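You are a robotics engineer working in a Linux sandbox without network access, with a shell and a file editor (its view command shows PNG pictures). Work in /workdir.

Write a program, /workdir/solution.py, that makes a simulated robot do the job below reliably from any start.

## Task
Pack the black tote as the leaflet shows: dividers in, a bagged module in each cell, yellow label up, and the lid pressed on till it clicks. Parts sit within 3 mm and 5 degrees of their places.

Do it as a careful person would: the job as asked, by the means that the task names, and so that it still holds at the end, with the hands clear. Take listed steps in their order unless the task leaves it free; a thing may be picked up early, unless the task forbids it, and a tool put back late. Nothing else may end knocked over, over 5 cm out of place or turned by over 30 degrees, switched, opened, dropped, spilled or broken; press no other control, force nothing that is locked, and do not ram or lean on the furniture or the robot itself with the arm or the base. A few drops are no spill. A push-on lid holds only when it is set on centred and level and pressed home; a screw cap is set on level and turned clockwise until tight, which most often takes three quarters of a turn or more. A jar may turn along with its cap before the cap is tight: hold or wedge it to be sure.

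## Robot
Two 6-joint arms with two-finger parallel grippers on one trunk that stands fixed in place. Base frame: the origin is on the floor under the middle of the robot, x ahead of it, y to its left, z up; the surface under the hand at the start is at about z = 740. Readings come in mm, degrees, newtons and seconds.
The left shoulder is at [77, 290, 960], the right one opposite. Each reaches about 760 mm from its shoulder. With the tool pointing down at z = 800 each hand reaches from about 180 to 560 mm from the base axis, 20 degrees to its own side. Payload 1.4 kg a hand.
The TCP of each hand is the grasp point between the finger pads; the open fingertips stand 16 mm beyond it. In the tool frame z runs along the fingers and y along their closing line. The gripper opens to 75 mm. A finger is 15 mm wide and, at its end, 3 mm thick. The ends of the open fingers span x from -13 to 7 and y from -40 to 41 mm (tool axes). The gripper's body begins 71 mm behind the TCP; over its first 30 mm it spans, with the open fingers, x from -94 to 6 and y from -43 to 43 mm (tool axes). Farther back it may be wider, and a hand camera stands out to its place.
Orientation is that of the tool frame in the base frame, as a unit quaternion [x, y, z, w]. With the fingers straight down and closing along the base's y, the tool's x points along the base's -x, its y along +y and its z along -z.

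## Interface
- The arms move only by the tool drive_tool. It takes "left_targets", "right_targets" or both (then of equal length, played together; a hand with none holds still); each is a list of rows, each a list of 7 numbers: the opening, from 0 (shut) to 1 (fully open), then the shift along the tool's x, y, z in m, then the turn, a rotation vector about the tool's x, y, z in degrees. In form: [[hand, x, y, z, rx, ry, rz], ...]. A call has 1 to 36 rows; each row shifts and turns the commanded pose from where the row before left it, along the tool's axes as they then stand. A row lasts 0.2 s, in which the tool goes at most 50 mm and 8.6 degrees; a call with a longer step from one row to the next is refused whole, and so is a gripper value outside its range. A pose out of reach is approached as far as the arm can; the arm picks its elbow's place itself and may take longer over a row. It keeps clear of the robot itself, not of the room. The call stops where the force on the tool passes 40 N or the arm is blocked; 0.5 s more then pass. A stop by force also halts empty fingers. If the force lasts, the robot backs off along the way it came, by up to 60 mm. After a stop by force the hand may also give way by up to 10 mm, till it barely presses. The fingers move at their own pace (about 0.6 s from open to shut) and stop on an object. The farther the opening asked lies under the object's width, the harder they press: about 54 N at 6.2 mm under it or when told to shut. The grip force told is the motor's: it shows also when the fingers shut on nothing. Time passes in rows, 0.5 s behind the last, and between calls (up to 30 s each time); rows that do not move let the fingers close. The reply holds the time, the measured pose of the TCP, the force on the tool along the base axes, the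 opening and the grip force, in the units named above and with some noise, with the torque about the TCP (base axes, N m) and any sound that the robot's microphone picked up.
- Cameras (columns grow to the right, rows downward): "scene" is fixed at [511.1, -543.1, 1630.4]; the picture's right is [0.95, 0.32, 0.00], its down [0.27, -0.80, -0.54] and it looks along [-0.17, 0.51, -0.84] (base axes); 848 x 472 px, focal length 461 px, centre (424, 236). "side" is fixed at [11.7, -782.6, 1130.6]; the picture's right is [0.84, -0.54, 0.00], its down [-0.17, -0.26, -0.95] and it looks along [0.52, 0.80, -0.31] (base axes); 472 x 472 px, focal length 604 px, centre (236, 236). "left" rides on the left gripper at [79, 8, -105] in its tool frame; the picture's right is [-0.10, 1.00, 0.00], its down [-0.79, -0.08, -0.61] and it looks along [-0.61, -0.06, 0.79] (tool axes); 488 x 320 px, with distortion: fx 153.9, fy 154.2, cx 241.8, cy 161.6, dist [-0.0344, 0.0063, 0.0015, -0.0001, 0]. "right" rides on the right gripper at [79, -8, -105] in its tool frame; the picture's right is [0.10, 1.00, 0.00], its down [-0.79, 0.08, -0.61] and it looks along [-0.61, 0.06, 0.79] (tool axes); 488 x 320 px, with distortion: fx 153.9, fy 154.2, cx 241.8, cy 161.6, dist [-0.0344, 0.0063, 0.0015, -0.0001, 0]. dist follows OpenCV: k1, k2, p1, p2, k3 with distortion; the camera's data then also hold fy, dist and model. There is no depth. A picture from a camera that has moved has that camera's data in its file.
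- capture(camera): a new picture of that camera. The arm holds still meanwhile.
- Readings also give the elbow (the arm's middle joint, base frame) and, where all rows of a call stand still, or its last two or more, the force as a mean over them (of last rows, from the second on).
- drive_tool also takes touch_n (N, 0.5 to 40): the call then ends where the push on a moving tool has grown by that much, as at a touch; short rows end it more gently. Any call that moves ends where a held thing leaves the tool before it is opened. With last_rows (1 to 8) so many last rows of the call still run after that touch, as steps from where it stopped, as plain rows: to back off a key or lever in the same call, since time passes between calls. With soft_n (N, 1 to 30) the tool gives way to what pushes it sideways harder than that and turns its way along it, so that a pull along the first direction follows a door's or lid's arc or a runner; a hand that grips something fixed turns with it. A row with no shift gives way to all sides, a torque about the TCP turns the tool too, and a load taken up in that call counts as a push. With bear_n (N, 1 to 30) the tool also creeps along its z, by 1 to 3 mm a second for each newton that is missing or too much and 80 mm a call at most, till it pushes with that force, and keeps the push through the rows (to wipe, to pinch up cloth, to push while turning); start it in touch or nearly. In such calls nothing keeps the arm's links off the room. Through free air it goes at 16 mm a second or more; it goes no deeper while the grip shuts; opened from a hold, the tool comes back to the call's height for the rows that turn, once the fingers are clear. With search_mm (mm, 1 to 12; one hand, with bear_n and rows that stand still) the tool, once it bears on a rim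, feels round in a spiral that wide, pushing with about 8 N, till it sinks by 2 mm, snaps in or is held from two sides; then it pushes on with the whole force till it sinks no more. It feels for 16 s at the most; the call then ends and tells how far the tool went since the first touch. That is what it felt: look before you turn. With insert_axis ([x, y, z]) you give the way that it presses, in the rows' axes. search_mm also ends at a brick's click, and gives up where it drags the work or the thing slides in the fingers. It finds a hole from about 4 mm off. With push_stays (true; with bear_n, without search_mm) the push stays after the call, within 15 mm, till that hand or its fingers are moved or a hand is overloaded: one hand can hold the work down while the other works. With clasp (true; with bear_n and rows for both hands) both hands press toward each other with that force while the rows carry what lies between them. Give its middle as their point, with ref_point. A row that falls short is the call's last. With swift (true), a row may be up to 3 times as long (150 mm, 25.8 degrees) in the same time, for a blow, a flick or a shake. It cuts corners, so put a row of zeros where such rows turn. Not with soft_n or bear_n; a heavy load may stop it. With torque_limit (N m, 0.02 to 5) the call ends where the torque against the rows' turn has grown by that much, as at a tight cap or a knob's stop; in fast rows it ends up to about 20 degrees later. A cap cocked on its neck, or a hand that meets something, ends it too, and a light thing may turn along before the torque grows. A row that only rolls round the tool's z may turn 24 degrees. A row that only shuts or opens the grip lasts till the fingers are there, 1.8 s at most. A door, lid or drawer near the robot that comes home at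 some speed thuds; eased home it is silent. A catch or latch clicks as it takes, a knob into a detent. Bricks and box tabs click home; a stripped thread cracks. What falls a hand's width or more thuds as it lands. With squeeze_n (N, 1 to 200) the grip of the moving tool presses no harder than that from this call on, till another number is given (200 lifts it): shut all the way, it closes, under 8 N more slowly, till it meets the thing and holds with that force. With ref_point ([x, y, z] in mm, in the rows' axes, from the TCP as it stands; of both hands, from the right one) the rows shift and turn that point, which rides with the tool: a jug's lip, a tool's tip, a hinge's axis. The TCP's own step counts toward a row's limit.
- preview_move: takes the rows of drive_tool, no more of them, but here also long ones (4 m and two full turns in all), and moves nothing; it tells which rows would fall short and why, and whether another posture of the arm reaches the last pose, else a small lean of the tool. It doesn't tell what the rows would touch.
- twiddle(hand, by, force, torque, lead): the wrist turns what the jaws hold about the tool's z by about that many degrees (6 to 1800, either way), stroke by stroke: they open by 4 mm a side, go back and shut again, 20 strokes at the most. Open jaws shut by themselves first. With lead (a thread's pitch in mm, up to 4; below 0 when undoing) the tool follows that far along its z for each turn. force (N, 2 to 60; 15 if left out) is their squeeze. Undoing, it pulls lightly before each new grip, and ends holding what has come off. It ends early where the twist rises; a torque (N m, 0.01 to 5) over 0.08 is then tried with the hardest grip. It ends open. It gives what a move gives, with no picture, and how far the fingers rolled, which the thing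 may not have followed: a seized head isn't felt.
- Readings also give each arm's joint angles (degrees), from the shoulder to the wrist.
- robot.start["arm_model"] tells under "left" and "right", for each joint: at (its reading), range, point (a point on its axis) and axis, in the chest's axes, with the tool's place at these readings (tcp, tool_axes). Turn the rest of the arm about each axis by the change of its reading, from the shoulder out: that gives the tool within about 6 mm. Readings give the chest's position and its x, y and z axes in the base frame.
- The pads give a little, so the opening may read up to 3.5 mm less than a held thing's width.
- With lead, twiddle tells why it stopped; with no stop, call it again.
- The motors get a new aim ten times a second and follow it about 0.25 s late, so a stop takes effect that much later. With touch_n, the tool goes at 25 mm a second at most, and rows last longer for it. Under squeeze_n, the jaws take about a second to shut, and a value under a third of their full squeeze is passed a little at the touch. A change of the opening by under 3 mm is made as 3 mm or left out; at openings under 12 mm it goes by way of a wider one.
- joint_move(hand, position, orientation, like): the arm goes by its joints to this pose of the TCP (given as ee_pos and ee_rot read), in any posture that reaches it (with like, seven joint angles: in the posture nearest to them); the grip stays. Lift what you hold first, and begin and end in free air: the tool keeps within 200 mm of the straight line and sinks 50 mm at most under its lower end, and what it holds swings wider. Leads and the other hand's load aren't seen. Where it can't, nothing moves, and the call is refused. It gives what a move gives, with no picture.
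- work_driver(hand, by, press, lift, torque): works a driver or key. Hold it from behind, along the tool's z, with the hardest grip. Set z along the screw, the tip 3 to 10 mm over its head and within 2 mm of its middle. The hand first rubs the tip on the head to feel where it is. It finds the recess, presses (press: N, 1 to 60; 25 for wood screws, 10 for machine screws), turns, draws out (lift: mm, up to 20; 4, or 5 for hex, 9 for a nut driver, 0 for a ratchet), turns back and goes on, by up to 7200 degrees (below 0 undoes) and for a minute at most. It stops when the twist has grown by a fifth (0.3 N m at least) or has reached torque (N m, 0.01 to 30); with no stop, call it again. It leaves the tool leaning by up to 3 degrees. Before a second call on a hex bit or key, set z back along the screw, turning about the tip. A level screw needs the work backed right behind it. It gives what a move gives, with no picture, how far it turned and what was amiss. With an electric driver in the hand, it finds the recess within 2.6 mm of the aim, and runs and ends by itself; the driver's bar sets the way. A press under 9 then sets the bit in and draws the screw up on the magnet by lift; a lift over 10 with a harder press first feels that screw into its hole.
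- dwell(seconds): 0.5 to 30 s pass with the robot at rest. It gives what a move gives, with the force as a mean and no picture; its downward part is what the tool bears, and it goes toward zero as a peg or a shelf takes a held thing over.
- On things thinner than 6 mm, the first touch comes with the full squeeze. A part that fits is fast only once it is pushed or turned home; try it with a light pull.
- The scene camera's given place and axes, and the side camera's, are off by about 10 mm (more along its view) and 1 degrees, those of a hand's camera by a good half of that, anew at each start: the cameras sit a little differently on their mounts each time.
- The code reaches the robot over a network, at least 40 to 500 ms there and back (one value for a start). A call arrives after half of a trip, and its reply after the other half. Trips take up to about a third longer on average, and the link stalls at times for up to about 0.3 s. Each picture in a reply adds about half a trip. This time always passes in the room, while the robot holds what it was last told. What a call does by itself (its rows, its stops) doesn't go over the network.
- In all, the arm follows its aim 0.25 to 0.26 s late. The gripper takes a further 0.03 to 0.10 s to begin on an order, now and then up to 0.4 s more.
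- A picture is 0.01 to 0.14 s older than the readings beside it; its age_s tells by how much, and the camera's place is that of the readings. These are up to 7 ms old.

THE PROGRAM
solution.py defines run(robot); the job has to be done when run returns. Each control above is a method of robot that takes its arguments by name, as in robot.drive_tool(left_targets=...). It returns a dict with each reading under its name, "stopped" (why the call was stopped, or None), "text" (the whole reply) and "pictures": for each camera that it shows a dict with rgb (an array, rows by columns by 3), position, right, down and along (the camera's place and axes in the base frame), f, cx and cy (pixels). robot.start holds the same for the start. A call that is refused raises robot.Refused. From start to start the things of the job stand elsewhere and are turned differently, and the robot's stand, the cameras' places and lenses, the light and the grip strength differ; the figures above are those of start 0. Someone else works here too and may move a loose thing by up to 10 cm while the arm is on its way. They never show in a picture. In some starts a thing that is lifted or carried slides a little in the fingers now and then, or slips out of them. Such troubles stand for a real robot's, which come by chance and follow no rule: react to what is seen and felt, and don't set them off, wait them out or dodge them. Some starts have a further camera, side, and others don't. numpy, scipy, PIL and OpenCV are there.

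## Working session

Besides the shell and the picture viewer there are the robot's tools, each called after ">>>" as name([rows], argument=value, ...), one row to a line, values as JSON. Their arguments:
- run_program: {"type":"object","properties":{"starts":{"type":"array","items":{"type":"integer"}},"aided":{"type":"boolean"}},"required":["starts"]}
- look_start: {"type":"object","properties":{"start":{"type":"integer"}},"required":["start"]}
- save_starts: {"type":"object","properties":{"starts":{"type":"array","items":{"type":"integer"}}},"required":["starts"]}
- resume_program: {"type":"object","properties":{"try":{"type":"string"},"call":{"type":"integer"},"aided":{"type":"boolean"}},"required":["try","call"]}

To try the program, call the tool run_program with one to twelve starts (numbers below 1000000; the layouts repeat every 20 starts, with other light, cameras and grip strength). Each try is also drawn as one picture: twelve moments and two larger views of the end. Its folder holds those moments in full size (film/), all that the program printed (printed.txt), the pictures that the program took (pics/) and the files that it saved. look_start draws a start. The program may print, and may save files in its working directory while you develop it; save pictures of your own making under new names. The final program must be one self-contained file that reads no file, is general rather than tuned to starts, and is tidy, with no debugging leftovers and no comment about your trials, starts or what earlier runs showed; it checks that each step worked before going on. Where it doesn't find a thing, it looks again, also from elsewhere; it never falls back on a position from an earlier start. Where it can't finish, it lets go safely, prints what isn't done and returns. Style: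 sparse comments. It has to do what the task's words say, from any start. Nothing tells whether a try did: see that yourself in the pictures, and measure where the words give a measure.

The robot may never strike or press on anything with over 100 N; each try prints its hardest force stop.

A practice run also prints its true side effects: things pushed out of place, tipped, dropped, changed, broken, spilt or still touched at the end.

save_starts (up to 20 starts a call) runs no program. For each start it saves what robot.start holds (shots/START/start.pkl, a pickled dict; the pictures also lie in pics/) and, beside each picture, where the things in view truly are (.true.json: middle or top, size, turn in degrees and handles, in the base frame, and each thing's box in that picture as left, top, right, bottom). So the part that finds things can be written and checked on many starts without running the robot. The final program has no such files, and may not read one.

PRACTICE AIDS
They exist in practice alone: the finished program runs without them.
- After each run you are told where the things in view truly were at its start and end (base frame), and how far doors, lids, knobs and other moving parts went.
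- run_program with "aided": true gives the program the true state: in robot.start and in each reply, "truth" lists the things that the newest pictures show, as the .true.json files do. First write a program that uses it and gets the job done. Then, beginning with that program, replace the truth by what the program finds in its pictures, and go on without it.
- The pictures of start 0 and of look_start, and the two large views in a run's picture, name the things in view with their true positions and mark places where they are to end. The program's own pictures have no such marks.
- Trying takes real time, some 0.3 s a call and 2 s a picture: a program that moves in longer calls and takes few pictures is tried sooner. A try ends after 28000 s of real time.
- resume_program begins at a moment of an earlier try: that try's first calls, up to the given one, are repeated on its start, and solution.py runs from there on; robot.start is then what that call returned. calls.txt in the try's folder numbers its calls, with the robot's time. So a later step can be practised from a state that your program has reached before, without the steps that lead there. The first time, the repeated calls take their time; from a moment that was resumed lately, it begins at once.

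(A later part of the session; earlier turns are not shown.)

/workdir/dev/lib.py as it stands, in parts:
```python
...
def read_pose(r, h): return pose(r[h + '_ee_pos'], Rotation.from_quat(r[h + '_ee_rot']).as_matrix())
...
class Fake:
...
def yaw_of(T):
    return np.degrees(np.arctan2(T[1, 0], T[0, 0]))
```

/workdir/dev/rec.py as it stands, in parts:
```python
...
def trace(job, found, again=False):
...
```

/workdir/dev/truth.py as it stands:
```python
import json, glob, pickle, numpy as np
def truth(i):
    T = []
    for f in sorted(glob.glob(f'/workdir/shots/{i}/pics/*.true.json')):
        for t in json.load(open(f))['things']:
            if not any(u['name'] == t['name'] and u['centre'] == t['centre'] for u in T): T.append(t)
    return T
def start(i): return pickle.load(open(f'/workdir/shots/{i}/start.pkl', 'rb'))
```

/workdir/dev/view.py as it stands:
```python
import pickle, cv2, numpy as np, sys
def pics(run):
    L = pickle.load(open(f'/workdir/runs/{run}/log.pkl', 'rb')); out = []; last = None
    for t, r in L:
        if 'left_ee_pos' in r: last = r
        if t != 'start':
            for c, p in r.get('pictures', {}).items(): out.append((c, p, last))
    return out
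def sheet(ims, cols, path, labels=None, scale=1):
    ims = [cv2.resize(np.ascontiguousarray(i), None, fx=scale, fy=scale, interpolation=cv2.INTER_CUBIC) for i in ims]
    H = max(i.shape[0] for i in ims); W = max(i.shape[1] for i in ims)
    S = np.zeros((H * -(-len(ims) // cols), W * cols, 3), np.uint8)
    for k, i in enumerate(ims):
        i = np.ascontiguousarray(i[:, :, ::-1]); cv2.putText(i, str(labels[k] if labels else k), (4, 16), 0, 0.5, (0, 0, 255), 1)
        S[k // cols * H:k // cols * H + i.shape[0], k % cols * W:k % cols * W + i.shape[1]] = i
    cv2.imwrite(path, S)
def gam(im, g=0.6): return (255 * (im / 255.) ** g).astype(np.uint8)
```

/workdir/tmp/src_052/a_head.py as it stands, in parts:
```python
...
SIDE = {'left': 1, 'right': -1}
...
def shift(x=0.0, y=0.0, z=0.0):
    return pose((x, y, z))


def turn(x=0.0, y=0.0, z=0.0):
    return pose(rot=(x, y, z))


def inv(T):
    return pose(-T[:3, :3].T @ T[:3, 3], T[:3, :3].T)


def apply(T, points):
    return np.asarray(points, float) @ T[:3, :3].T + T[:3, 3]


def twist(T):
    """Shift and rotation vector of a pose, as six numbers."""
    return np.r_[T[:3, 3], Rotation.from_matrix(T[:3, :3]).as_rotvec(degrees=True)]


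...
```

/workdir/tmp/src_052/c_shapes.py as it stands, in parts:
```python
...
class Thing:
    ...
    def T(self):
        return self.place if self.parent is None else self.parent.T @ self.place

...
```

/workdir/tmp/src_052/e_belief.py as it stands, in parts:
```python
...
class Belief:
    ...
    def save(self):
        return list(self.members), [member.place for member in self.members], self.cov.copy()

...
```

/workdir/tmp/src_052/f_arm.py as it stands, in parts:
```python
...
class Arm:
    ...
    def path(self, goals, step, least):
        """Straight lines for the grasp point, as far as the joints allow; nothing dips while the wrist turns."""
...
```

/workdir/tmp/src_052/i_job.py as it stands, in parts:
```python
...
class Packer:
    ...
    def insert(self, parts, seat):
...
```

```bash
cd /workdir && cat src/e_belief.py src/d_vision.py
```

```text
# ---------------------------------------------------------------- estimation

class Belief:
    """One covariance over all that is estimated: six numbers for each member, along its own axes."""

    def __init__(self):
        self.members, self.cov = [], np.zeros((0, 0))

    def columns(self, *members):
        return np.concatenate([6 * self.members.index(member) + np.arange(6) for member in members])

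    def add(self, member, sigma):
        if member not in self.members:
            self.members.append(member)
            self.cov = np.pad(self.cov, (0, 6))
        self.fade(member, 0.0, sigma)

    def drop(self, member):
        own = self.columns(member)
        self.cov = np.delete(np.delete(self.cov, own, 0), own, 1)
        self.members.remove(member)

    def fade(self, member, kept, sigma):
        """Keeps a share of what is known and adds doubt: six spreads, or a matrix with one twist in each column."""
        own, root = self.columns(member), np.diag(sigma) if np.ndim(sigma) == 1 else sigma
        self.cov[own] *= kept
        self.cov[:, own] *= kept
        self.cov[np.ix_(own, own)] += root @ root.T

    def save(self):
        return list(self.members), [member.place for member in self.members], self.cov.copy()

    def restore(self, saved):
        self.members, self.cov = list(saved[0]), saved[2].copy()
        for member, place in zip(*saved[:2]):
            member.place = place

    def spread(self, thing):
        """The thing's twist along its own axes for each estimated number."""
        rates = np.zeros((6, len(self.cov)))
        if isinstance(thing, Arm):
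            from_shoulder = lever(inv(thing.shoulder.place) @ thing.T)
            rates[:, self.columns(thing.sag, thing.offsets, thing.shoulder)] = np.hstack([np.eye(6), thing.jacobian, from_shoulder])
        elif thing is not None:
            rates = lever(thing.place) @ self.spread(thing.parent)
            if thing in self.members:
                rates[:, self.columns(thing)] = np.eye(6)
        return rates

    def motion(self, view, thing, points):
        """Where a thing's points lie before a camera, and how they move with each estimated number."""
        to_camera = inv(view.T) @ thing.T
        local = apply(to_camera, points)
        rates = lever(inv(to_camera)) @ self.spread(thing) - self.spread(view.camera)
        return local, rates[:3] + np.radians(np.cross(local[:, None], np.eye(3))) @ rates[3:]

    def misses(self, view, thing, points, normals, target):
        """Pixels from an outline to the edges, and their rates for each estimated number."""
        to_camera = inv(view.T) @ thing.T
        local = apply(to_camera, points)
        slope = (normals[:, None] @ view.slopes(local))[:, 0]
        rates = lever(inv(to_camera)) @ self.spread(thing) - self.spread(view.camera)
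        return ((target - view.pixels(local)) * normals).sum(1), np.hstack([slope, np.radians(np.cross(local, slope))]) @ rates

    def align(self, view, things, step=3.5):
        """Where the picture is too unsure for the edge fit, tries out the three ways in which it is most so."""
        outlines = [outline(view, thing, things, 5.0) for thing in things]
        moves = [self.motion(view, thing, marks[0]) for thing, marks in zip(things, outlines)]
        local, rates, _, normals, colours = map(np.concatenate, (*zip(*moves), *zip(*outlines)))
        if len(local) < 20:
            return
        values, vectors = np.linalg.eigh(self.cov)
        root = vectors * np.sqrt(np.maximum(values, 0))
        _, pixels, ways = np.linalg.svd((view.slopes(local) @ rates).reshape(-1, len(root)) @ root, full_matrices=False)
        pixels, ways = pixels[:3] / np.sqrt(len(local)), root @ ways[:3].T
        if pixels[0] < step:
            return
        counts = np.minimum(3.2 * pixels / step, [15, 10, 5]).astype(int)
        guesses = corners(*[np.arange(-n, n + 1) * max(step / size, 3.2 / (n + 1)) for n, size in zip(counts, pixels)])
        score = []
        for some in np.array_split(guesses, len(guesses) // 500 + 1):
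            uv = view.pixels(local + np.moveaxis(rates @ ways @ some.T, 2, 0))
            score.extend((contrast(view, uv, 5 * normals, colours) * ~view.covered(uv)).mean(1) - 0.004 * (some ** 2).sum(1))
        trust = (counts > 0) / (1 + (0.7 * step / pixels) ** 2)
        log('align', pixels, guesses[np.argmax(score)], max(score), len(local))  # dev
        self.nudge(ways @ (trust * guesses[np.argmax(score)]))
        self.cov = self.cov - ways * trust @ ways.T

    def nudge(self, step):
        for member, own in zip(self.members, step.reshape(-1, 6)):
            member.nudge(own)

    def fit(self, pairs, things):
        """Corrects all members till, for each pair of a view and a thing, the outline lies on the picture's edges.

        Gives for each thing, and for each view of the room, how many points of outline were met and how many are in view.
        """
        saved, one = self.save(), np.eye(len(self.cov))
        step, normal, reaches, tally = np.zeros(len(one)), 0 * one, {}, {}
        for _ in range(7):
            marks = {}
            for pair in pairs:
                view, thing = pair
                points, normals, colours = outline(view, thing, things)
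                if len(points) < 4:
                    tally.pop(pair, None)
                    continue
                uv = view.project(apply(thing.T, points))
                if pair in reaches:
                    reaches[pair] = max(2, int(0.65 * reaches[pair]))
                else:
                    rates = self.misses(view, thing, points, normals, uv)[1]
                    reaches[pair] = int(np.clip(3 + 2.5 * np.sqrt((rates @ self.cov * rates).sum(1).mean()), 3, 22))
                # the models are true to some tenths of a millimetre, which shows close to the camera
                blur = np.hypot(0.45, 0.25 * view.focal[0] / np.linalg.norm(apply(thing.T, points) - view.T[:3, 3], axis=1))
                offset, weight = find_edges(view, thing, uv, normals, colours, max(reaches[pair], int(3 * blur.mean())))
                marks[pair] = points, normals, uv + offset[:, None] * normals, weight, blur, (colours != 'card top') | (weight > 0.3)
            for tightness in (0.5, 0.25, 0.15):
                normal, pull = 0 * one, np.zeros(len(one))
                for pair, (points, normals, target, weight, blur, counted) in marks.items():
                    miss, rates = self.misses(*pair, points, normals, target)
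                    scale = np.maximum(blur, tightness * reaches[pair])
                    trust = weight / (1 + (miss / scale) ** 2) ** 2 / (4 * scale * blur) / (1 + weight.sum() / 80)
                    normal += rates.T @ (rates * trust[:, None])
                    pull += rates.T @ (trust * miss)
                    tally[pair] = int(((weight > 0.3) & (np.abs(miss) < 2.4 * blur)).sum()), int(counted.sum())
                step = self.cov @ np.linalg.solve(one + normal @ self.cov, pull + normal @ step)
                self.restore(saved)
                self.nudge(step)
            pairs = list(marks)
            if all(reaches[pair] == 2 for pair in pairs):
                break
        self.cov = np.linalg.solve(one + self.cov @ normal, self.cov)
        self.cov = (self.cov + self.cov.T) / 2
        found = collections.defaultdict(lambda: np.zeros(2, int))
        for (view, thing), counts in tally.items():
            found[thing] += counts
            if not isinstance(thing.parent, Arm):
                found[view] += counts
        return found


def share(found):
    return found[0] / max(found[1], 12)

# ---------------------------------------------------------------- pictures

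NOISE = 60 * np.eye(3)


def ramp(x, low, high):
    return np.clip((x - low) / (high - low), 0, 1)


def white_balance(picture):
    """Gains that make the gripper's housing grey, from a picture in which it faces away from the green mat."""
    neutral = picture['rgb'][-35:, 225:262].mean((0, 1)) + 4
    return np.float32(neutral[1] / neutral)


def colour_maps(rgb, gains):
    """How much each pixel looks like each material, from 0 to 1."""
    smooth = (cv2.GaussianBlur(rgb, (0, 0), 0.6) + 4) * gains
    r, g, b = np.moveaxis(smooth, 2, 0)
    red, blue = np.log(r / g), np.log(b / g)
    mat = ramp(-red, 0.25, 0.55) * ramp(-blue, -0.25, -0.12)
    light = smooth.mean(2) / (np.median(g[mat > 0.9]) if (mat > 0.9).sum() > 500 else 90.0)
    yellow = ramp(-blue, 0.55, 0.8) * ramp(red, -0.2, -0.05) * ramp(-red, -0.5, -0.35) * ramp(light, 0.5, 0.8)
    pink = ramp(red, 0.12, 0.3) * ramp(red + blue, 0.0, 0.2) * ramp(-red, -1.1, -0.85)
    card = ramp(red - blue, 0.08, 0.28) * ramp(-blue, 0.03, 0.14) * ramp(-red - blue, -0.15, -0.03) * (1 - yellow)
    plain = ramp(-np.abs(red), -0.34, -0.1) * ramp(-np.abs(blue), -0.32, -0.14) * (1 - card)
    by_label = cv2.dilate(yellow, np.ones((7, 7)))
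    return {
        'black': plain * ramp(-light, -1.6, -1.2),
        'grey': plain * ramp(light, 0.85, 1.15),
        'finger': ramp(-np.abs(red + 0.06), -0.45, -0.2) * ramp(-np.abs(blue), -0.3, -0.12) * ramp(-light, -1.7, -0.8) * (1 - card),
        'blue': ramp(blue, 0.17, 0.4) * ramp(-red, 0.0, 0.15),
        'card': card * (1 - by_label),
        'bag': np.minimum(1, pink + yellow + card * by_label),
        'card top': card * (1 - by_label) * ramp(np.log(light), -0.9, 0.5),
        'label': ramp(red, -0.1, 0.05) * ramp(-blue, -0.05, 0.5),
    }


class View:
    """The newest picture of a hand's camera; it holds till that arm moves."""

    def __init__(self, picture, camera):
        self.camera = camera
        self.focal = np.array([picture['f'], picture.get('fy', picture['f'])], float)
        self.centre = np.array([picture['cx'], picture['cy']], float)
        self.dist = np.array(picture.get('dist', np.zeros(5)), float)
        self.rgb = picture['rgb'].astype(np.float32)
        self.size = np.array(self.rgb.shape[1::-1])
        self.maps = colour_maps(self.rgb, camera.parent.gains)
        self.hidden = {}

    @property
    def T(self):
        return self.camera.T

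    def kept(self):
        """Makes the picture hold after its arm has moved on."""
        self.camera, self.hidden[True] = Thing(place=self.T), self.hidden[False]
        return self

    def pixels(self, local):
        xy = local[..., :2] / np.maximum(local[..., 2:], 1e-3)
        x, y = xy[..., 0], xy[..., 1]
        k1, k2, p1, p2, k3 = self.dist
        r2 = np.minimum(x * x + y * y, 6.0)
        radial = 1 + r2 * (k1 + r2 * (k2 + r2 * k3))
        bent = np.stack([x * radial + 2 * p1 * np.clip(x * y, -3, 3) + p2 * r2 * (1 + 2 * x * x / (x * x + y * y + 1e-9)),
                         y * radial + 2 * p2 * np.clip(x * y, -3, 3) + p1 * r2 * (1 + 2 * y * y / (x * x + y * y + 1e-9))], -1)
        return bent * self.focal + self.centre - 0.5

    def slopes(self, local):
        return np.stack([self.pixels(local + 0.01 * axis) - self.pixels(local) for axis in np.eye(3)], -1) * 100

    def project(self, points):
        return self.pixels(apply(inv(self.T), points))

    def rays(self, uv):
        local = np.ones(uv.shape[:-1] + (3,))
        local[..., :2] = (uv - self.centre) / self.focal
        for _ in range(4):
            local[..., :2] += (uv - self.pixels(local)) / self.focal
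        return unit(local) @ self.T[:3, :3].T

    def sample(self, image, uv, outside=0.0):
        flat = uv.reshape(-1, 2).astype(np.float32)
        rows = -(-len(flat) // 1000) + 1
        grid = np.resize(flat if len(flat) else np.zeros((1, 2), np.float32), (rows, 1000, 2))
        values = cv2.remap(image, grid, None, cv2.INTER_LINEAR, borderValue=(outside,) * 3)
        return values.reshape(rows * 1000, -1)[:len(flat)].reshape(uv.shape[:-1] + image.shape[2:])

    def covered(self, uv, thing=None):
        return self.sample(self.hidden[thing is not None and thing.parent is self.camera.parent], uv, 1.0) > 0.05

    def hide(self, solids, T, margin, in_hand=False):
        """Leaves out what these solids cover: for things in the room and, if asked, for those in the hand."""
        mask = np.zeros(self.rgb.shape[:2], np.uint8)
        for solid in solids:
            local = apply(inv(self.T) @ T, solid.ends)
            local = np.linspace(local[:, 0], local[:, 1], 6).reshape(-1, 3)
            uv = self.pixels(local[local[:, 2] > 5]).clip(-3000, 3000)
            if len(uv) > 2:
                cv2.fillConvexPoly(mask, cv2.convexHull(uv.round().astype(np.int32)), 1)
        disc = cv2.getStructuringElement(cv2.MORPH_ELLIPSE, (2 * margin + 1,) * 2)
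        for key in {False, in_hand}:
            self.hidden[key] = np.maximum(self.hidden[key], cv2.dilate(mask, disc))

    def cast(self, uv, things):
        """The colour and the distance of what the model shows at these pixels."""
        rays, colours = self.rays(uv), np.full(len(uv), '', object)
        nearest = np.full(len(uv), np.inf)
        for thing in things:
            back = inv(thing.T)
            eye, local = apply(back, self.T[:3, 3]), rays @ back[:3, :3].T
            for solid in thing.solids:
                near = np.flatnonzero(local @ (solid.middle - eye) > solid.cone(eye))
                if solid.opaque and len(near):
                    depth = solid.depth(eye, local[near])
                    colours[near[depth < nearest[near]]] = solid.colour
                    nearest[near] = np.minimum(nearest[near], depth)
        return colours, nearest


def outline(view, thing, things, spacing=3.0):
    """Points on the thing's visible outline, with outward normals in the picture."""
    eye, to_camera = apply(inv(thing.T), view.T[:3, 3]), inv(view.T) @ thing.T
    points, normals, colours = [np.zeros((0, 3))], [np.zeros((0, 2))], []
    for solid in thing.solids:
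        if not solid.outline or solid.colour == 'label' and not solid.facing(eye):
            continue
        for a, b in solid.silhouette(eye):
            line = np.linspace(a, b, 24)
            local = apply(to_camera, line)
            uv = view.pixels(local)
            seen = (local[:, 2] > 10) & (np.abs(uv - view.size / 2) < view.size / 2 + 30).all(1)
            run = np.r_[0, np.cumsum(np.linalg.norm(np.diff(uv, axis=0), axis=1) * (seen[1:] & seen[:-1]))]
            if run[-1] < spacing:
                continue
            count = int(run[-1] / spacing)
            share = np.interp((np.arange(count) + 0.5) * run[-1] / count, run, np.linspace(0, 1, 24))
            p = a + share[:, None] * (b - a)
            uv = view.pixels(apply(to_camera, p))
            along = unit(view.pixels(apply(to_camera, p + unit(b - a) * 0.1)) - uv)
            normal = along[:, ::-1] * [1, -1]
            inward = view.pixels(apply(to_camera, p + unit(solid.middle - p) * 0.1)) - uv
            points.append(p)
            normals.append(normal * -np.sign((normal * inward).sum(1, keepdims=True)))
            colours += [solid.colour] * count
    points, normals, colours = np.vstack(points), np.vstack(normals), np.array(colours, object)
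    local = apply(to_camera, points)
    uv = view.pixels(local)
    keep = ~view.covered(uv + 3 * normals, thing) & ~view.covered(uv - 2 * normals, thing)
    points, normals, colours, uv = points[keep], normals[keep], colours[keep], uv[keep]
    distance = np.linalg.norm(local[keep], axis=1)
    _, inner = view.cast(uv - 0.3 * normals, things)
    beside, outer = view.cast(uv + 1.5 * normals, things)
    beyond, _ = view.cast(uv + 3.5 * normals, things)
    alike = np.array([a.startswith(own) or b.startswith(own) for a, b, own in zip(beside, beyond, colours)], bool)
    keep = (inner > distance - 6) & (outer > distance - 4) & ~alike
    return points[keep], normals[keep], colours[keep]


def find_edges(view, thing, uv, normals, colours, reach):
    """Where along each normal the colour ends (pixels), and how clearly."""
    steps = np.arange(-reach - 3, reach + 3.1, 0.5)
    along = normals[:, ::-1] * [1, -1]
    grid = (uv[:, None, None] + steps[None, :, None, None] * normals[:, None, None]
            + np.array([-1.0, 0.0, 1.0])[None, None, :, None] * along[:, None, None])
    member = np.zeros(grid.shape[:2])
    for colour in set(colours):
        member[colours == colour] = view.sample(view.maps[colour], grid[colours == colour]).mean(2)
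    n = len(steps) - 12
    inner = sum(member[:, k:k + n] for k in (2, 3, 4)) / 3
    outer = sum(member[:, k:k + n] for k in (8, 9, 10)) / 3
    blocked = view.covered(grid[:, :, 1], thing)
    score = (inner - outer) * ~(blocked[:, 2:2 + n] | blocked[:, 10:10 + n])
    best = np.argmax(score * (1 - 0.4 * (steps[6:-6] / reach) ** 2), 1)
    rows = np.arange(len(uv))
    window = view.sample(view.rgb, grid).mean(2)[rows[:, None], best[:, None] + np.arange(13)]
    inside, outside = window[:, 1:3].mean(1), window[:, 10:12].mean(1)
    # the mix of channels that tells the two sides apart best, however each is shaded
    noise = NOISE + 0.06 * (inside[:, :, None] * inside[:, None] + outside[:, :, None] * outside[:, None])
    axis = np.linalg.solve(noise, (outside - inside)[..., None])[..., 0]
    rise = np.maximum(np.diff((window * axis[:, None]).sum(2), axis=1), 0)
    rise = np.maximum(rise - 0.35 * rise.max(1, keepdims=True), 0) + 1e-9
    fine = rise @ (np.arange(12) - 5.5) / rise.sum(1) / 2
    return steps[6 + best] + fine, ramp(score[rows, best], 0.2, 0.5)


def contrast(view, uv, normals, colours):
    """For each point of many guessed outlines, how much more of its colour lies inside than outside."""
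    score = np.zeros(uv.shape[:-1], np.float32)
    for colour in set(colours):
        own = colours == colour
        for across, sign in ((-1, 1), (-0.5, 1), (0.5, -1), (1, -1)):
            score[:, own] += sign / 2 * view.sample(view.maps[colour], uv[:, own] + across * normals[own])
    return score


def best_shift(views, thing, things, shifts, spread):
    """The shift, along the room's axes, that best lays the thing's outline on the ends of its colours."""
    score, count = np.zeros(len(shifts)), 0
    for view in views:
        points, normals, colours = outline(view, thing, things, 4.0)
        points = apply(thing.T, points)
        normals = normals * np.maximum(1.5, spread * view.focal[0] / np.linalg.norm(points - view.T[:3, 3], axis=1))[:, None]
        score, count = score + contrast(view, view.project(points + shifts[:, None]), normals, colours).sum(1), count + len(points)
    best = np.argmax(score - 1e-3 * np.linalg.norm(shifts, axis=1))
    return score[best] / (count + 5), shifts[best]


def patches(view, colour, z, radius, known, count):
    """Places at height z with a patch of this colour and size that no known thing accounts for."""
    cell = radius / 8
    grid = np.stack(np.meshgrid(np.arange(120, 760, cell), np.arange(-640, 640, cell), [z], indexing='ij'), -1)[:, :, 0]
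    uv = view.project(grid)
    value = view.sample(view.maps[colour], uv) * ~view.covered(uv)
    lit = value > 0.2
    value[lit] *= view.cast(uv[lit], known)[0] == ''
    score = cv2.GaussianBlur(value, (0, 0), 5) - cv2.GaussianBlur(value, (0, 0), 12)
    peaks = np.argwhere((score == cv2.dilate(score, np.ones((11, 11)))) & (score > 0.05))
    return [grid[i, j] for i, j in sorted(peaks, key=lambda peak: -score[tuple(peak)])[:count]]


def unexplained(view, colour, things):
    """How much each pixel speaks for a further thing of this colour, or for its label, and how far off the known things are."""
    shape = view.rgb.shape[:2]
    colours, depth = view.cast(np.indices(shape, float)[::-1].reshape(2, -1).T, things)
    own = [solid.colour for thing in things if thing.solids[0].colour == colour for solid in thing.solids]
    known = cv2.dilate(np.isin(colours, own).reshape(shape).astype(np.uint8), np.ones((3, 3)))
    gains = [np.minimum(2 * member - 1, 1 - 0.9 * known) * (1 - view.hidden[False])
             for member in (view.maps[colour], view.maps[colour] * view.maps['label'])]
    return np.float32(np.dstack([*gains, np.minimum(depth, 2000).reshape(shape)]))


def skin(solid, count):
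    """Points all over the box round a solid, with normals as long as the area that each stands for."""
    size, points, normals = np.ptp(solid.points, axis=0), [], []
    cells = np.ceil(size / np.sqrt(size.prod() / size.min() / count))
    for axis, sign in itertools.product(range(3), (1, -1)):
        ticks = [(np.arange(n) + 0.5 - n / 2) * extent / n for n, extent in zip(cells, size)]
        ticks[axis] = [sign * size[axis] / 2]
        if solid.colour != 'label' or axis == size.argmin() and sign * solid.middle[axis] > 0:
            face = corners(*ticks) + solid.points.min(0) + size / 2
            points += list(face)
            normals += [sign * np.eye(3)[axis] * size.prod() / size[axis] / len(face)] * len(face)
    return np.array(points), np.array(normals)


def stray_poses(views, thing, things, spot, span):
    """Poses near a spot in which a thing covers what the views show of its colour and no known thing accounts for."""
    body, random = thing.solids[0], np.random.default_rng(0)
    maps = [unexplained(view, body.colour, things) for view in views]

    def evidence(world, facing=None, labelled=False, worth=1):
        total = 0
        for view, image in zip(views, maps):
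            rays, (gain, label, depth) = view.T[:3, 3] - world, np.moveaxis(view.sample(image, view.project(world)), -1, 0)
            distance, height = np.linalg.norm(rays, axis=-1), world[..., 2] - TABLE
            weight = 1 if facing is None else np.maximum((facing * rays).sum(-1), 0) / distance ** 3
            gain = np.where(distance < depth + 3, np.where(labelled, 3 * label, np.minimum(gain, worth)), -0.1 * (depth > 0))
            total += weight * (gain - (height < -2) - 0.004 * height)
        return total

    def bettered(middles, turns, worth, count, spreads, kept):
        skins = [skin(body, count)] + [skin(solid, count / 4) for solid in thing.solids if solid.colour == 'label']
        points, normals = map(np.vstack, zip(*skins))
        labelled = np.arange(len(points)) >= len(skins[0][0])
        for spread in spreads:
            axes = turns.as_matrix().transpose(0, 2, 1)
            scores = evidence(middles[:, None] + (points - body.middle) @ axes, normals @ axes, labelled, worth).sum(1)
            picks = np.resize(np.argsort(-scores)[:kept], 16 * kept)
            steps = random.normal(0, spread, (len(picks), 6)) * random.random((len(picks), 6)) ** 2
            steps[:kept] = 0
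            middles, turns = middles[picks] + steps[:, :3], Rotation.from_rotvec(2 * steps[:, 3:], degrees=True) * turns[picks]
        return middles[:kept], turns[:kept]

    across = np.arange(-span, span, 6)
    cells = corners(spot[0] + across, spot[1] + across, np.arange(TABLE + 2, RIM + 40, 6))
    cells = cells[np.argsort(-evidence(cells))[:int(body.radius ** 2 / 6)]]
    # where like things touch, the area covered says little, so it is given less worth in half of the trials
    for rest, worth in itertools.product([(0, 0), (30, 0), (90, 0), (0, 90), (180, 0)], (1, 0.2)):
        turns = Rotation.from_euler('xyz', np.c_[random.normal(rest, 10, (1500, 2)), random.uniform(0, 360, 1500)], degrees=True)
        rough = bettered(random.choice(cells, 1500), turns, worth, 30, np.geomspace(14, 4, 9), 16)
        middles, turns = bettered(*rough, worth, 120, np.geomspace(5, 1, 9), 6)
        for flip in np.eye(4), turn(x=180):
            yield pose(middles[0], turns[0].as_matrix()) @ flip @ shift(*-body.middle)


def overlap(view, thing, things, colour):
    """The share of the thing's visible area of this colour that the picture bears out, and that area (pixels)."""
    uv = view.project(apply(thing.T, np.vstack([solid.points for solid in thing.solids])))
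    low, high = np.clip(uv.min(0), 0, view.size), np.clip(uv.max(0), 0, view.size)
    step = max(1.0, np.sqrt(np.prod(high - low) / 4000))
    uv = np.mgrid[low[0]:high[0]:step, low[1]:high[1]:step].reshape(2, -1).T
    uv = uv[~view.covered(uv, thing)]
    colours, depth = view.cast(uv, [thing])
    uv, depth = uv[colours == colour], depth[colours == colour]
    uv = uv[view.cast(uv, things)[1] > depth - 0.01]
    return view.sample(view.maps[colour], uv).sum() / max(len(uv), 1), len(uv) * step ** 2
```

```bash
cd /workdir && cat > dev/drops2.py <<'E'
"""Errors at release against the hand's pitch: est - true, along the direction in which the hand points."""
import sys; sys.path.insert(0,'/workdir/dev')
from lib import *
rows=[]
for key in sys.argv[1:]:
    run=key.rstrip('/').split('/')[-1]
    try: F=Fake(run); TR=pickle.load(open(f'/workdir/runs/{run}/trace.pkl','rb'))
    except Exception as e: print(run,e); continue
    for i,(a,b) in enumerate(zip(TR,TR[1:])):
        held=[x for x in a['things'] if x[2] and x[0]>8]
        if not held or any(x[2] for x in b['things']): continue
        k=held[0][0]; hand=held[0][2]
        def true(n):
            tr=F.L[n][1].get('truth',[]); T=[x for x in b['things'] if x[0]==k]
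            m=[x for x in tr if 'module' in x['name']]; t=[x for x in tr if 'black tote' in x['name']]
            if not m or not t or not T: return None
            x=min(m,key=lambda x:np.linalg.norm((x['centre']-T[0][1][:3,3])[:2])); return np.r_[np.array(x['centre'])-t[0]['centre'],x.get('tilt',0)]
        def est(t):
            g=lambda k:[x for x in t['things'] if x[0]==k][0]
            tt=g(1)[1]; d=apply(inv(tt)@g(k)[1],[0,0,29]); s=np.sign(tt[1,0]); return np.array([-s*d[1],s*d[0]]),g(k)[3]
        opens=[n for n in range(a['call'],b['call']) if F.L[n][0][0]=='drive_tool' and F.L[n][0][1].get(hand+'_targets',[[0]])[0][0]>0.1]
        if not opens or true(opens[0]-1) is None or true(opens[0]+1) is None or true(a['call']) is None and true(a['call']-1) is None: continue
        t0=true(a['call']) if true(a['call']) is not None else true(a['call']-1)
        t1,t2=true(opens[0]-1),true(opens[0]+1); seat=np.array([(np.floor(t2[0]/31)+.5)*31,44.5*np.sign(t2[1])])
        r=[r for n,r in F.L[:opens[0]] if 'left_ee_pos' in r][-1]; T=read_pose(r,hand)
        s=np.sign(-T[1,0]*T[2,2]*-1+1e-9)  # camera side along y
        cam=np.sign(T[1,0]); pitch=np.degrees(np.arcsin(-T[2,0]))
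        sg=np.array([1,cam])
        rows.append(np.r_[int(run[:3]),int(run.split('start')[1]),SIDE[hand],pitch,r[hand+'_joint angles'][3],seat,(est(a)[0]-t0[:2])*sg,(t1[:2]-seat)*sg,(t2[:2]-t1[:2])*sg,(t2[:2]-seat)*sg,t1[2]+1,t1[3]])
R=np.array(rows); np.save('tmp/drops2.npy',R); np.set_printoptions(precision=1,threshold=99999)
print('run start side pitch elbow seat2 | esterr2 atrelease2 drop2 end2 h tilt')
for lo,hi in (-90,-25),(-25,-5),(-5,15),(15,30),(30,46),(46,70),(70,95):
    m=(R[:,3]>=lo)&(R[:,3]<hi)&(R[:,4]>38)
    if m.sum(): print(lo,hi,m.sum(),'mean',R[m,7:].mean(0),'std',R[m,7:].std(0))
print(R[(R[:,3]>40)|(R[:,4]<38)])
E
python3 dev/drops2.py runs/03[2-6]_start* runs/051_* runs/060_*
```

```text
run start side pitch elbow seat2 | esterr2 atrelease2 drop2 end2 h tilt
-90 -25 4 mean [ 0.4 -0.2 -0.8 -0.2  0.   0.  -0.8 -0.2 22.8  0.5] std [0.7 0.2 0.8 0.4 0.7 0.  0.8 0.4 7.5 0.5]
-25 -5 10 mean [-0.   0.1 -0.1  0.1 -0.1 -0.1 -0.2  0.  18.7  0.8] std [0.5 0.6 0.7 0.5 0.5 0.3 0.9 0.5 6.1 0.4]
-5 15 37 mean [ 0.1  0.1 -0.1 -0.2 -0.  -0.2 -0.1 -0.4 18.   0.5] std [0.3 0.4 0.5 0.6 0.5 0.5 0.7 0.7 5.5 0.5]
15 30 20 mean [ 0.2  0.2 -0.2 -0.1  0.1 -0.1 -0.1 -0.1 15.1  0.1] std [0.4 0.7 0.5 0.7 0.4 0.2 0.7 0.8 3.8 0.4]
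30 46 18 mean [ 0.1 -0.1 -0.1 -0.1 -0.1 -0.2 -0.2 -0.2 16.2  0.4] std [0.5 0.6 0.5 0.6 0.7 0.6 0.6 0.8 4.7 0.5]
46 70 15 mean [ 0.4  0.1 -0.4  0.2 -0.1 -0.1 -0.6  0.1 19.4  0.3] std [0.3 0.5 0.4 0.8 0.5 0.2 0.7 0.8 5.8 0.4]
70 95 1 mean [ 0.1 -1.2 -0.5  2.5  0.  -1.  -0.5  1.5 26.   1. ] std [0. 0. 0. 0. 0. 0. 0. 0. 0. 0.]
[[ 32.   66.    1.   67.8  62.9  46.5  44.5   0.2   0.1  -0.5   0.5   0.    0.   -0.5   0.5  24.    0. ]
 [ 32.   66.   -1.   52.3  49.1  15.5  44.5  -0.2   0.1   0.5   0.5   0.   -0.    0.5   0.5  11.    0. ]
 [ 32.   66.   -1.   45.7  54.6 -15.5  44.5   0.3   0.2  -0.5  -0.5   0.   -0.   -0.5  -0.5  15.    1. ]
 [ 32.   66.   -1.   45.1  54.6  15.5 -44.5   0.5  -0.4  -0.5   0.5   0.   -1.   -0.5  -0.5  16.    1. ]
 [ 32.   69.    1.   44.2  36.3  46.5  44.5  -0.5  -0.1   0.5   0.5  -1.    0.   -0.5   0.5  30.    1. ]
 [ 32.   69.   -1.  -38.8  33.5  15.5  44.5   0.1  -0.2   0.5  -0.5   0.    0.    0.5  -0.5  27.    0. ]
 [ 32.   69.   -1.   49.8  55.2 -15.5  44.5   0.5  -0.   -0.5  -0.5   0.   -0.   -0.5  -0.5  13.    0. ]
 [ 32.   69.   -1.   42.5  58.5 -46.5  44.5   0.3  -0.1  -0.5  -0.5  -1.   -1.   -1.5  -1.5  24.    1. ]
 [ 32.   69.   -1.   65.6  41.5  46.5 -44.5   0.8  -0.4  -0.5   1.5   0.   -0.   -0.5   1.5  24.    0. ]
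 [ 32.   69.   -1.   49.9  51.6  15.5 -44.5   0.5   0.   -0.5   0.5  -1.   -1.   -1.5  -0.5  11.    1. ]
 [ 32.   74.   -1.   49.9  42.5  46.5  44.5   0.6   0.7  -0.5  -0.5  -1.   -0.   -1.5  -0.5  27.    0. ]
 [ 32.   77.   -1.   56.1  32.6  46.5  44.5  -0.3   0.4  -3.5  -1.5   5.   -0.    1.5  -1.5  26.    7. ]
 [ 32.   77.   -1.   56.9  38.   15.5  44.5   0.7   0.   -0.5   0.5  -1.   -0.   -1.5   0.5  20.    0. ]
 [ 32.   77.   -1.   50.1  50.7 -15.5  44.5   0.8   1.1  -1.5  -1.5   0.   -0.   -1.5  -1.5  22.    1. ]
 [ 32.   77.   -1.   55.8  34.5  46.5 -44.5  -0.1  -0.3  -3.5   0.5   5.   -0.    1.5   0.5  18.    6. ]
 [ 32.   77.   -1.   56.9  39.6  15.5 -44.5   0.4   0.1  -0.5   0.5   0.   -0.   -0.5   0.5  16.    1. ]
 [ 32.   77.   -1.   42.9  48.9 -15.5 -44.5   0.7   0.2  -0.5  -0.5   0.   -0.   -0.5  -0.5  13.    1. ]
 [ 32.   77.   -1.   56.5  75.3 -46.5 -44.5   0.3  -0.7  -0.5   1.5   0.   -0.   -0.5   1.5  27.    0. ]
 [ 32.   88.    1.   50.4  50.7  46.5  44.5  -0.1  -0.3   0.5   0.5   0.    0.    0.5   0.5  23.    0. ]
 [ 32.   88.   -1.   51.6  52.1  15.5  44.5   0.2   0.8  -0.5  -0.5   0.   -0.   -0.5  -0.5  12.    0. ]
 [ 32.   88.   -1.   44.9  49.6 -15.5  44.5   0.9   0.2  -0.5  -0.5   1.   -0.    0.5  -0.5  14.    0. ]
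 [ 32.   97.   -1.   56.3  32.8  46.5  44.5  -0.1  -0.8  -3.5   0.5   6.   -0.    2.5   0.5  30.    7. ]
 [ 32.   97.   -1.   57.4  37.8  15.5  44.5  -0.7  -0.5   0.5   0.5   0.   -0.    0.5   0.5  25.    0. ]
 [ 32.   97.   -1.   50.2  51.4 -15.5  44.5   0.8   0.4  -0.5  -0.5   0.   -0.   -0.5  -0.5  22.    1. ]
 [ 32.   97.   -1.   55.7  33.2  46.5 -44.5  -0.6  -0.3  -2.5   0.5   2.   -0.   -0.5   0.5  16.    6. ]
 [ 32.   97.   -1.  -39.1  34.   15.5 -44.5  -0.5   0.5   0.5  -0.5   0.    0.    0.5  -0.5  30.    0. ]
 [ 32.   97.   -1.   42.8  56.8 -15.5 -44.5  -0.5   1.2   0.5  -0.5  -1.   -1.   -0.5  -1.5  14.    1. ]
 [ 32.   97.   -1.   57.5  75.  -46.5 -44.5   0.2  -0.2  -0.5   0.5   0.   -0.   -0.5   0.5  18.    0. ]
 [ 36.   53.   -1.   40.9  49.2  15.5  44.5  -1.   -0.6   0.5   0.5  -1.    1.   -0.5   1.5  13.    1. ]
 [ 60.  437.    1.   79.8  33.2  46.5  44.5  -0.9   1.8   0.5  -0.5   1.    1.    1.5   0.5  27.    2. ]
 [ 60.  437.   -1.   56.   36.1  15.5  44.5  -0.9  -1.9   1.5   1.5   0.    1.    1.5   2.5  23.    3. ]
 [ 60.  437.   -1.   81.   46.4  46.5 -44.5   0.1  -1.2  -0.5   2.5   0.   -1.   -0.5   1.5  26.    1. ]
 [ 60.  437.   -1.   65.   49.7  15.5 -44.5   0.3  -0.7  -0.5   0.5  -1.   -0.   -1.5   0.5  15.    0. ]
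 [ 60.  437.   -1.   55.3  77.2 -46.5 -44.5   1.    0.9  -0.5  -0.5   1.   -0.    0.5  -0.5  26.    0. ]]
```

```bash
cd /workdir && cat dev/finaldev.py; cat runs/052_start434/printed.txt; cat > dev/carddrift.py <<'E'
import sys; sys.path.insert(0,'/workdir/dev')
from lib import *
np.set_printoptions(precision=1)
for key in sys.argv[1:]:
    run=key.rstrip('/').split('/')[-1]; TR=pickle.load(open(f'/workdir/runs/{run}/trace.pkl','rb'))
    worst={}
    for i,t in enumerate(TR):
        g={x[0]:x for x in t['things']}
        if 1 not in g: continue
        for k in 4,5,6,7:
            if k in g and not g[k][2]:
                P=inv(g[1][1])@g[k][1]
                if np.abs(P[:2,3]).max()>40: continue
                seat=shift(0,31*round(P[1,3]/31),7)@turn(z=90*round(yaw_of(P)/90))
                off=twist(inv(seat@shift(z=26))@P@shift(z=26)); worst.setdefault(k,[]).append((np.linalg.norm(off[:3]),i,off,g[k][3]))
    for k,v in worst.items():
        w=max(v,key=lambda r:r[0])
        if w[0]>2: print(run,k,'worst',round(w[0],1),w[1:],'last',v[-1][1:])
E
python3 dev/carddrift.py runs/03[2-6]_start* runs/051_* runs/060_*
```

```text
"""Largest estimated deviations of the parts in the tote, before the lid is taken and at the end."""
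import sys; sys.path.insert(0,'/workdir/dev')
from lib import *
floor=shift(z=7)
seats={4:[floor@turn(z=90)],2:[shift(z=62)]}
for k in (5,6,7): seats[k]=[floor@shift(y=y) for y in (-31,0,31)]
for k in range(9,17): seats[k]=[floor@shift(s*44.5,y) for s in (1,-1) for y in (-46.5,-15.5,15.5,46.5)]
H={2:18.5,4:26,5:26,6:26,7:26}
def devs(t):
    tote=[x for x in t['things'] if x[0]==1][0][1]; out={}
    for k,T,*_ in t['things']:
        if k in seats:
            m=shift(z=H.get(k,29)); o=min([twist(inv(s@f@m)@inv(tote)@T@m) for s in seats[k] for f in FLIPS],key=lambda o:np.linalg.norm(o))
            if np.linalg.norm(o)<25: out.setdefault('lid' if k==2 else 'card' if k<8 else 'mod',[]).append((np.linalg.norm(o[:3]),np.linalg.norm(o[3:])))
    return '  '.join(f'{n}({len(v)}) {np.max(v,0).round(1)}' for n,v in sorted(out.items()))
for key in sys.argv[1:]:
    TR=pickle.load(open(key+'/trace.pkl','rb'))
    lid=[i for i,t in enumerate(TR) if any(x[0]==2 and x[2] for x in t['things'])]
    if lid: print(key[5:],'| before:',devs(TR[lid[0]-1]),'| end:',devs(TR[-1]))
Packed, but measured to be over 3 mm or 5 degrees off: 1 x long divider
033_start44 7 worst 5.9 (37, array([ 0. , -0.1,  5.9,  0.1,  0. ,  0. ]), (97, 164)) last (139, array([-1.8,  0.5,  0.8,  0.2, -0.3,  0.1]), (0, 0))
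034_start61 6 worst 2.4 (46, array([ 0. , -0.4,  2.4,  0.3,  0.1,  0.1]), (117, 125)) last (164, array([ 0.3, -0.3,  1.3, -0.2,  0.2,  0.1]), (0, 0))
036_start61 7 worst 7.0 (27, array([ 0. ,  0.2,  7. , -0.1,  0. ,  0. ]), (93, 170)) last (99, array([ 2.4, -0.1,  2.3, -0.4,  0.9, -0.2]), (0, 0))
036_start61 6 worst 2.4 (45, array([ 0.2, -0.2,  2.3,  0.1,  0.3,  0.1]), (23, 32)) last (99, array([ 0.2, -0.3,  1.6, -0.2,  0.3,  0.1]), (0, 0))
```

```bash
cd /workdir && grep -n -E "^p(2[5-9]|3[0-3]) " runs/036_start61/log.txt | grep -v -E " low|cen " | cut -c1-220; echo; grep -n -E "^p(3[5-9]|4[0-3]) " runs/033_start44/log.txt | grep -v -E " low|cen " | cut -c1-220; cat dev/show.py; grep -h "PLACED.*divider" runs/03[2-6]_*/log.txt runs/051*/log.txt runs/060*/log.txt | sed 's/.*(\(.*\)) \[\(.*\)\]/\1 \2/' | awk '{print $4}' | sort -n | tr '\n' ' '
```

```text
70:p26 held (147,156) (175,203) in tote [-0.3 0.1 48.3 0.5 0.0 179.9]
79:p26 release 748.00 [0.6 -0.6 1.5 0.2 -0.0 -0.1] [-0.5 -0.1 0.1] 15.38
80:p26 opened 11.00 [0.0 -1.2 0.1 -0.2 0.2 -0.0]
81:p28 PLACED long divider (93,170) [0.0 0.1 7.0 -0.1 0.0 0.0]
82:p28 SETBACK the long divider is not seen in its seat
83:p32 lying long divider 551 575 0.00 [427.8 -113.7 772.4] [-0.0 -0.0 1.0]
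84:p32 lying long divider 357 369 0.00 [428.1 -114.2 771.5] [-0.0 0.0 -1.0]
85:p32 lying long divider 536 555 0.00 [428.3 -114.0 770.0] [0.0 0.0 1.0]
86:p32 lying long divider 170 178 0.00 [428.1 -113.5 766.0] [-0.0 -0.1 -1.0]
87:p32 lying long divider 549 574 0.00 [427.6 -113.4 773.0] [0.0 0.0 1.0]
88:p32 lying long divider 359 371 0.00 [427.9 -114.4 772.1] [0.0 -0.0 -1.0]
89:p32 lying long divider 548 568 0.00 [428.1 -113.7 771.2] [-0.0 -0.0 1.0]
90:p32 lying long divider 230 240 0.00 [428.8 -113.5 769.0] [-0.0 0.0 -1.0]
91:p32 lying long divider 132 164 0.00 [443.1 -105.5 752.1] [-0.0 0.8 -0.6]
92:p32 lying long divider 185 216 0.82 [442.3 -107.1 752.1] [0.0 -0.8 0.6]
93:p32 lying long divider 0 0 0.00 [268.8 -239.5 737.4] [-0.0 1.0 -0.0]
94:p32 lying long divider 0 0 0.00 [271.3 -238.5 737.5] [-0.0 -1.0 0.0]
95:p32 lying long divider 558 577 0.00 [427.2 -118.7 774.4] [-0.0 -0.0 1.0]
96:p32 lying long divider 360 368 0.00 [427.7 -119.3 773.0] [-0.0 0.0 -1.0]
97:p32 lying long divider 0 0 0.00 [291.6 -255.4 704.6] [-0.9 -0.3 0.1]
98:p32 lying long divider 0 0 0.00 [291.0 -252.9 704.2] [-0.9 0.3 -0.1]
99:p32 lying long divider 364 371 0.00 [427.0 -118.8 775.4] [-0.0 0.0 -1.0]
100:p32 lying long divider 560 580 0.00 [426.8 -118.7 776.0] [-0.0 -0.0 1.0]
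101:p32 lying long divider 360 369 0.00 [428.0 -115.0 771.8] [0.0 -0.0 -1.0]
102:p32 lying long divider 554 574 0.00 [427.8 -116.3 772.5] [0.0 0.0 1.0]
103:p32 SNAP 179 362.90
104:p32 MEDDLE divider holder 60 [-6.4 -59.7 0.0 0.0 0.0 -1.5]
105:p32 plan long divider 1.44 (right,[28.0 -0.0 51.3],[31.3 -0.0 177.3])
106:p32 SETBACK the divider holder has been moved
107:p33 search divider holder 0.86 1.00 [371.6 185.1 770.7]
108:p33 plan long divider 1.60 (left,[-45.0 0.0 51.3],[0.0 -28.0 0.0])

114:p36 held (119,155) (185,204) off [-0.5 -0.2 40.1 0.1 0.0 -0.1]
122:p36 release 748.00 [-0.3 -0.4 0.0 -0.2 0.2 0.1] [-1.1 1.1 0.2] 5.88
123:p36 opened 11.20 [0.5 -0.4 -1.6 -0.3 -0.1 0.1]
124:p38 PLACED long divider (97,164) [0.0 -0.0 5.9 0.1 0.0 0.0]
125:p38 SETBACK the long divider is not seen in its seat
126:p42 lying long divider 426 432 0.00 [477.8 -21.5 772.7] [-0.0 -0.0 1.0]
127:p42 lying long divider 220 227 0.00 [478.1 -21.1 772.4] [-0.0 0.0 -1.0]
128:p42 lying long divider 100 127 0.93 [493.3 -21.6 750.0] [0.0 0.9 0.5]
129:p42 lying long divider 96 112 0.00 [494.1 -18.5 747.5] [-0.0 -0.9 -0.5]
130:p42 lying long divider 433 438 0.00 [478.0 -21.1 772.4] [0.0 0.0 1.0]
131:p42 lying long divider 219 225 0.00 [478.1 -21.6 772.3] [0.0 -0.0 -1.0]
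132:p42 lying long divider 102 136 0.00 [487.6 -18.8 755.4] [-0.0 0.8 0.6]
133:p42 lying long divider 92 117 0.00 [488.1 -18.5 752.7] [-0.0 -0.8 -0.7]
134:p42 lying long divider 146 247 0.00 [491.6 -18.6 758.0] [0.0 0.9 -0.4]
135:p42 lying long divider 135 222 0.00 [487.3 -17.9 757.7] [-0.0 -0.8 0.6]
136:p42 lying long divider 103 132 0.10 [492.6 -17.7 750.2] [0.0 0.9 0.5]
137:p42 lying long divider 95 112 0.00 [493.0 -18.3 748.2] [-0.0 -0.8 -0.5]
138:p42 lying long divider 122 170 0.00 [478.9 17.9 771.2] [-0.1 -0.0 -1.0]
139:p42 lying long divider 298 356 0.00 [476.8 14.5 775.2] [-0.0 0.0 1.0]
140:p42 lying long divider 131 222 0.00 [488.7 -19.3 759.4] [0.0 0.8 0.6]
141:p42 lying long divider 91 117 0.00 [487.9 -20.6 753.6] [-0.0 -0.8 -0.6]
142:p42 lying long divider 218 226 0.00 [478.2 -21.2 772.1] [0.0 -0.0 -1.0]
143:p42 lying long divider 431 436 0.00 [478.0 -21.1 772.5] [0.0 0.0 1.0]
144:p42 lying long divider 173 293 0.00 [488.4 -18.3 760.3] [0.0 0.8 -0.6]
145:p42 lying long divider 131 224 0.00 [486.7 -18.4 758.2] [0.0 -0.8 0.6]
146:p42 SNAP 211 347.80
147:p42 plan long divider 1.27 (left,[-28.0 0.0 51.3],[0.0 -28.0 0.0])
148:p43 at part (113,121) [313.8 197.5 746.1]
"""show.py run out.png idx [idx...] [-w] [-s S] [-c x0,y0,x1,y1] [-n cols] [-r]: overlays of traced looks"""
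import sys; sys.path.insert(0, '/workdir/dev')
from lib import *
import argparse
ap = argparse.ArgumentParser(); ap.add_argument('run'); ap.add_argument('out'); ap.add_argument('idx', type=int, nargs='+')
ap.add_argument('-w', action='store_true'); ap.add_argument('-r', action='store_true'); ap.add_argument('-s', type=int, default=2); ap.add_argument('-c'); ap.add_argument('-n', type=int, default=2)
a = ap.parse_args()
run = find_run(a.run)
F = Fake(run); TR = pickle.load(open(f'/workdir/runs/{run}/trace.pkl', 'rb'))
ims = []
for i in a.idx:
    sc, arm, v = restore(F, TR[i]); things = sc.known
    crop = a.c and [int(x) for x in a.c.split(',')]
    ims.append(draw(v, [] if a.r else things + [arm.fingers], a.s, crop=crop, wire=a.w))
sheet(ims, a.n, a.out, a.idx)
-0.4 -0.2 -0.2 -0.1 -0.0 -0.0 0.0 0.0 0.1 0.1 0.2 0.2 0.2 0.2 0.2 0.3 0.3 0.3 0.3 0.4 0.4 0.4 0.4 0.4 0.5 0.5 0.5 0.5 0.5 0.6 0.6 0.6 0.6 0.7 0.7 0.7 0.7 0.7 0.8 0.8 0.8 0.8 0.8 0.8 0.9 0.9 0.9 1.0 1.0 1.1 1.1 1.1 1.1 1.1 1.1 1.1 1.1 1.2 1.2 1.2 1.2 1.2 1.3 1.3 1.3 1.3 1.4 1.4 1.5 1.6 1.9 2.2 2.4 5.9 7.0 
```

```bash
cd /workdir && python3 dev/show.py 036_start61 tmp/a.png 27 28 -s 2 && python3 dev/show.py 033_start44 tmp/b.png 37 38 -s 2 && python3 -c "
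import cv2,numpy as np
cv2.imwrite('tmp/c.png',np.vstack([cv2.imread('tmp/a.png'),cv2.imread('tmp/b.png')]))"
```

```text
(no output)
```

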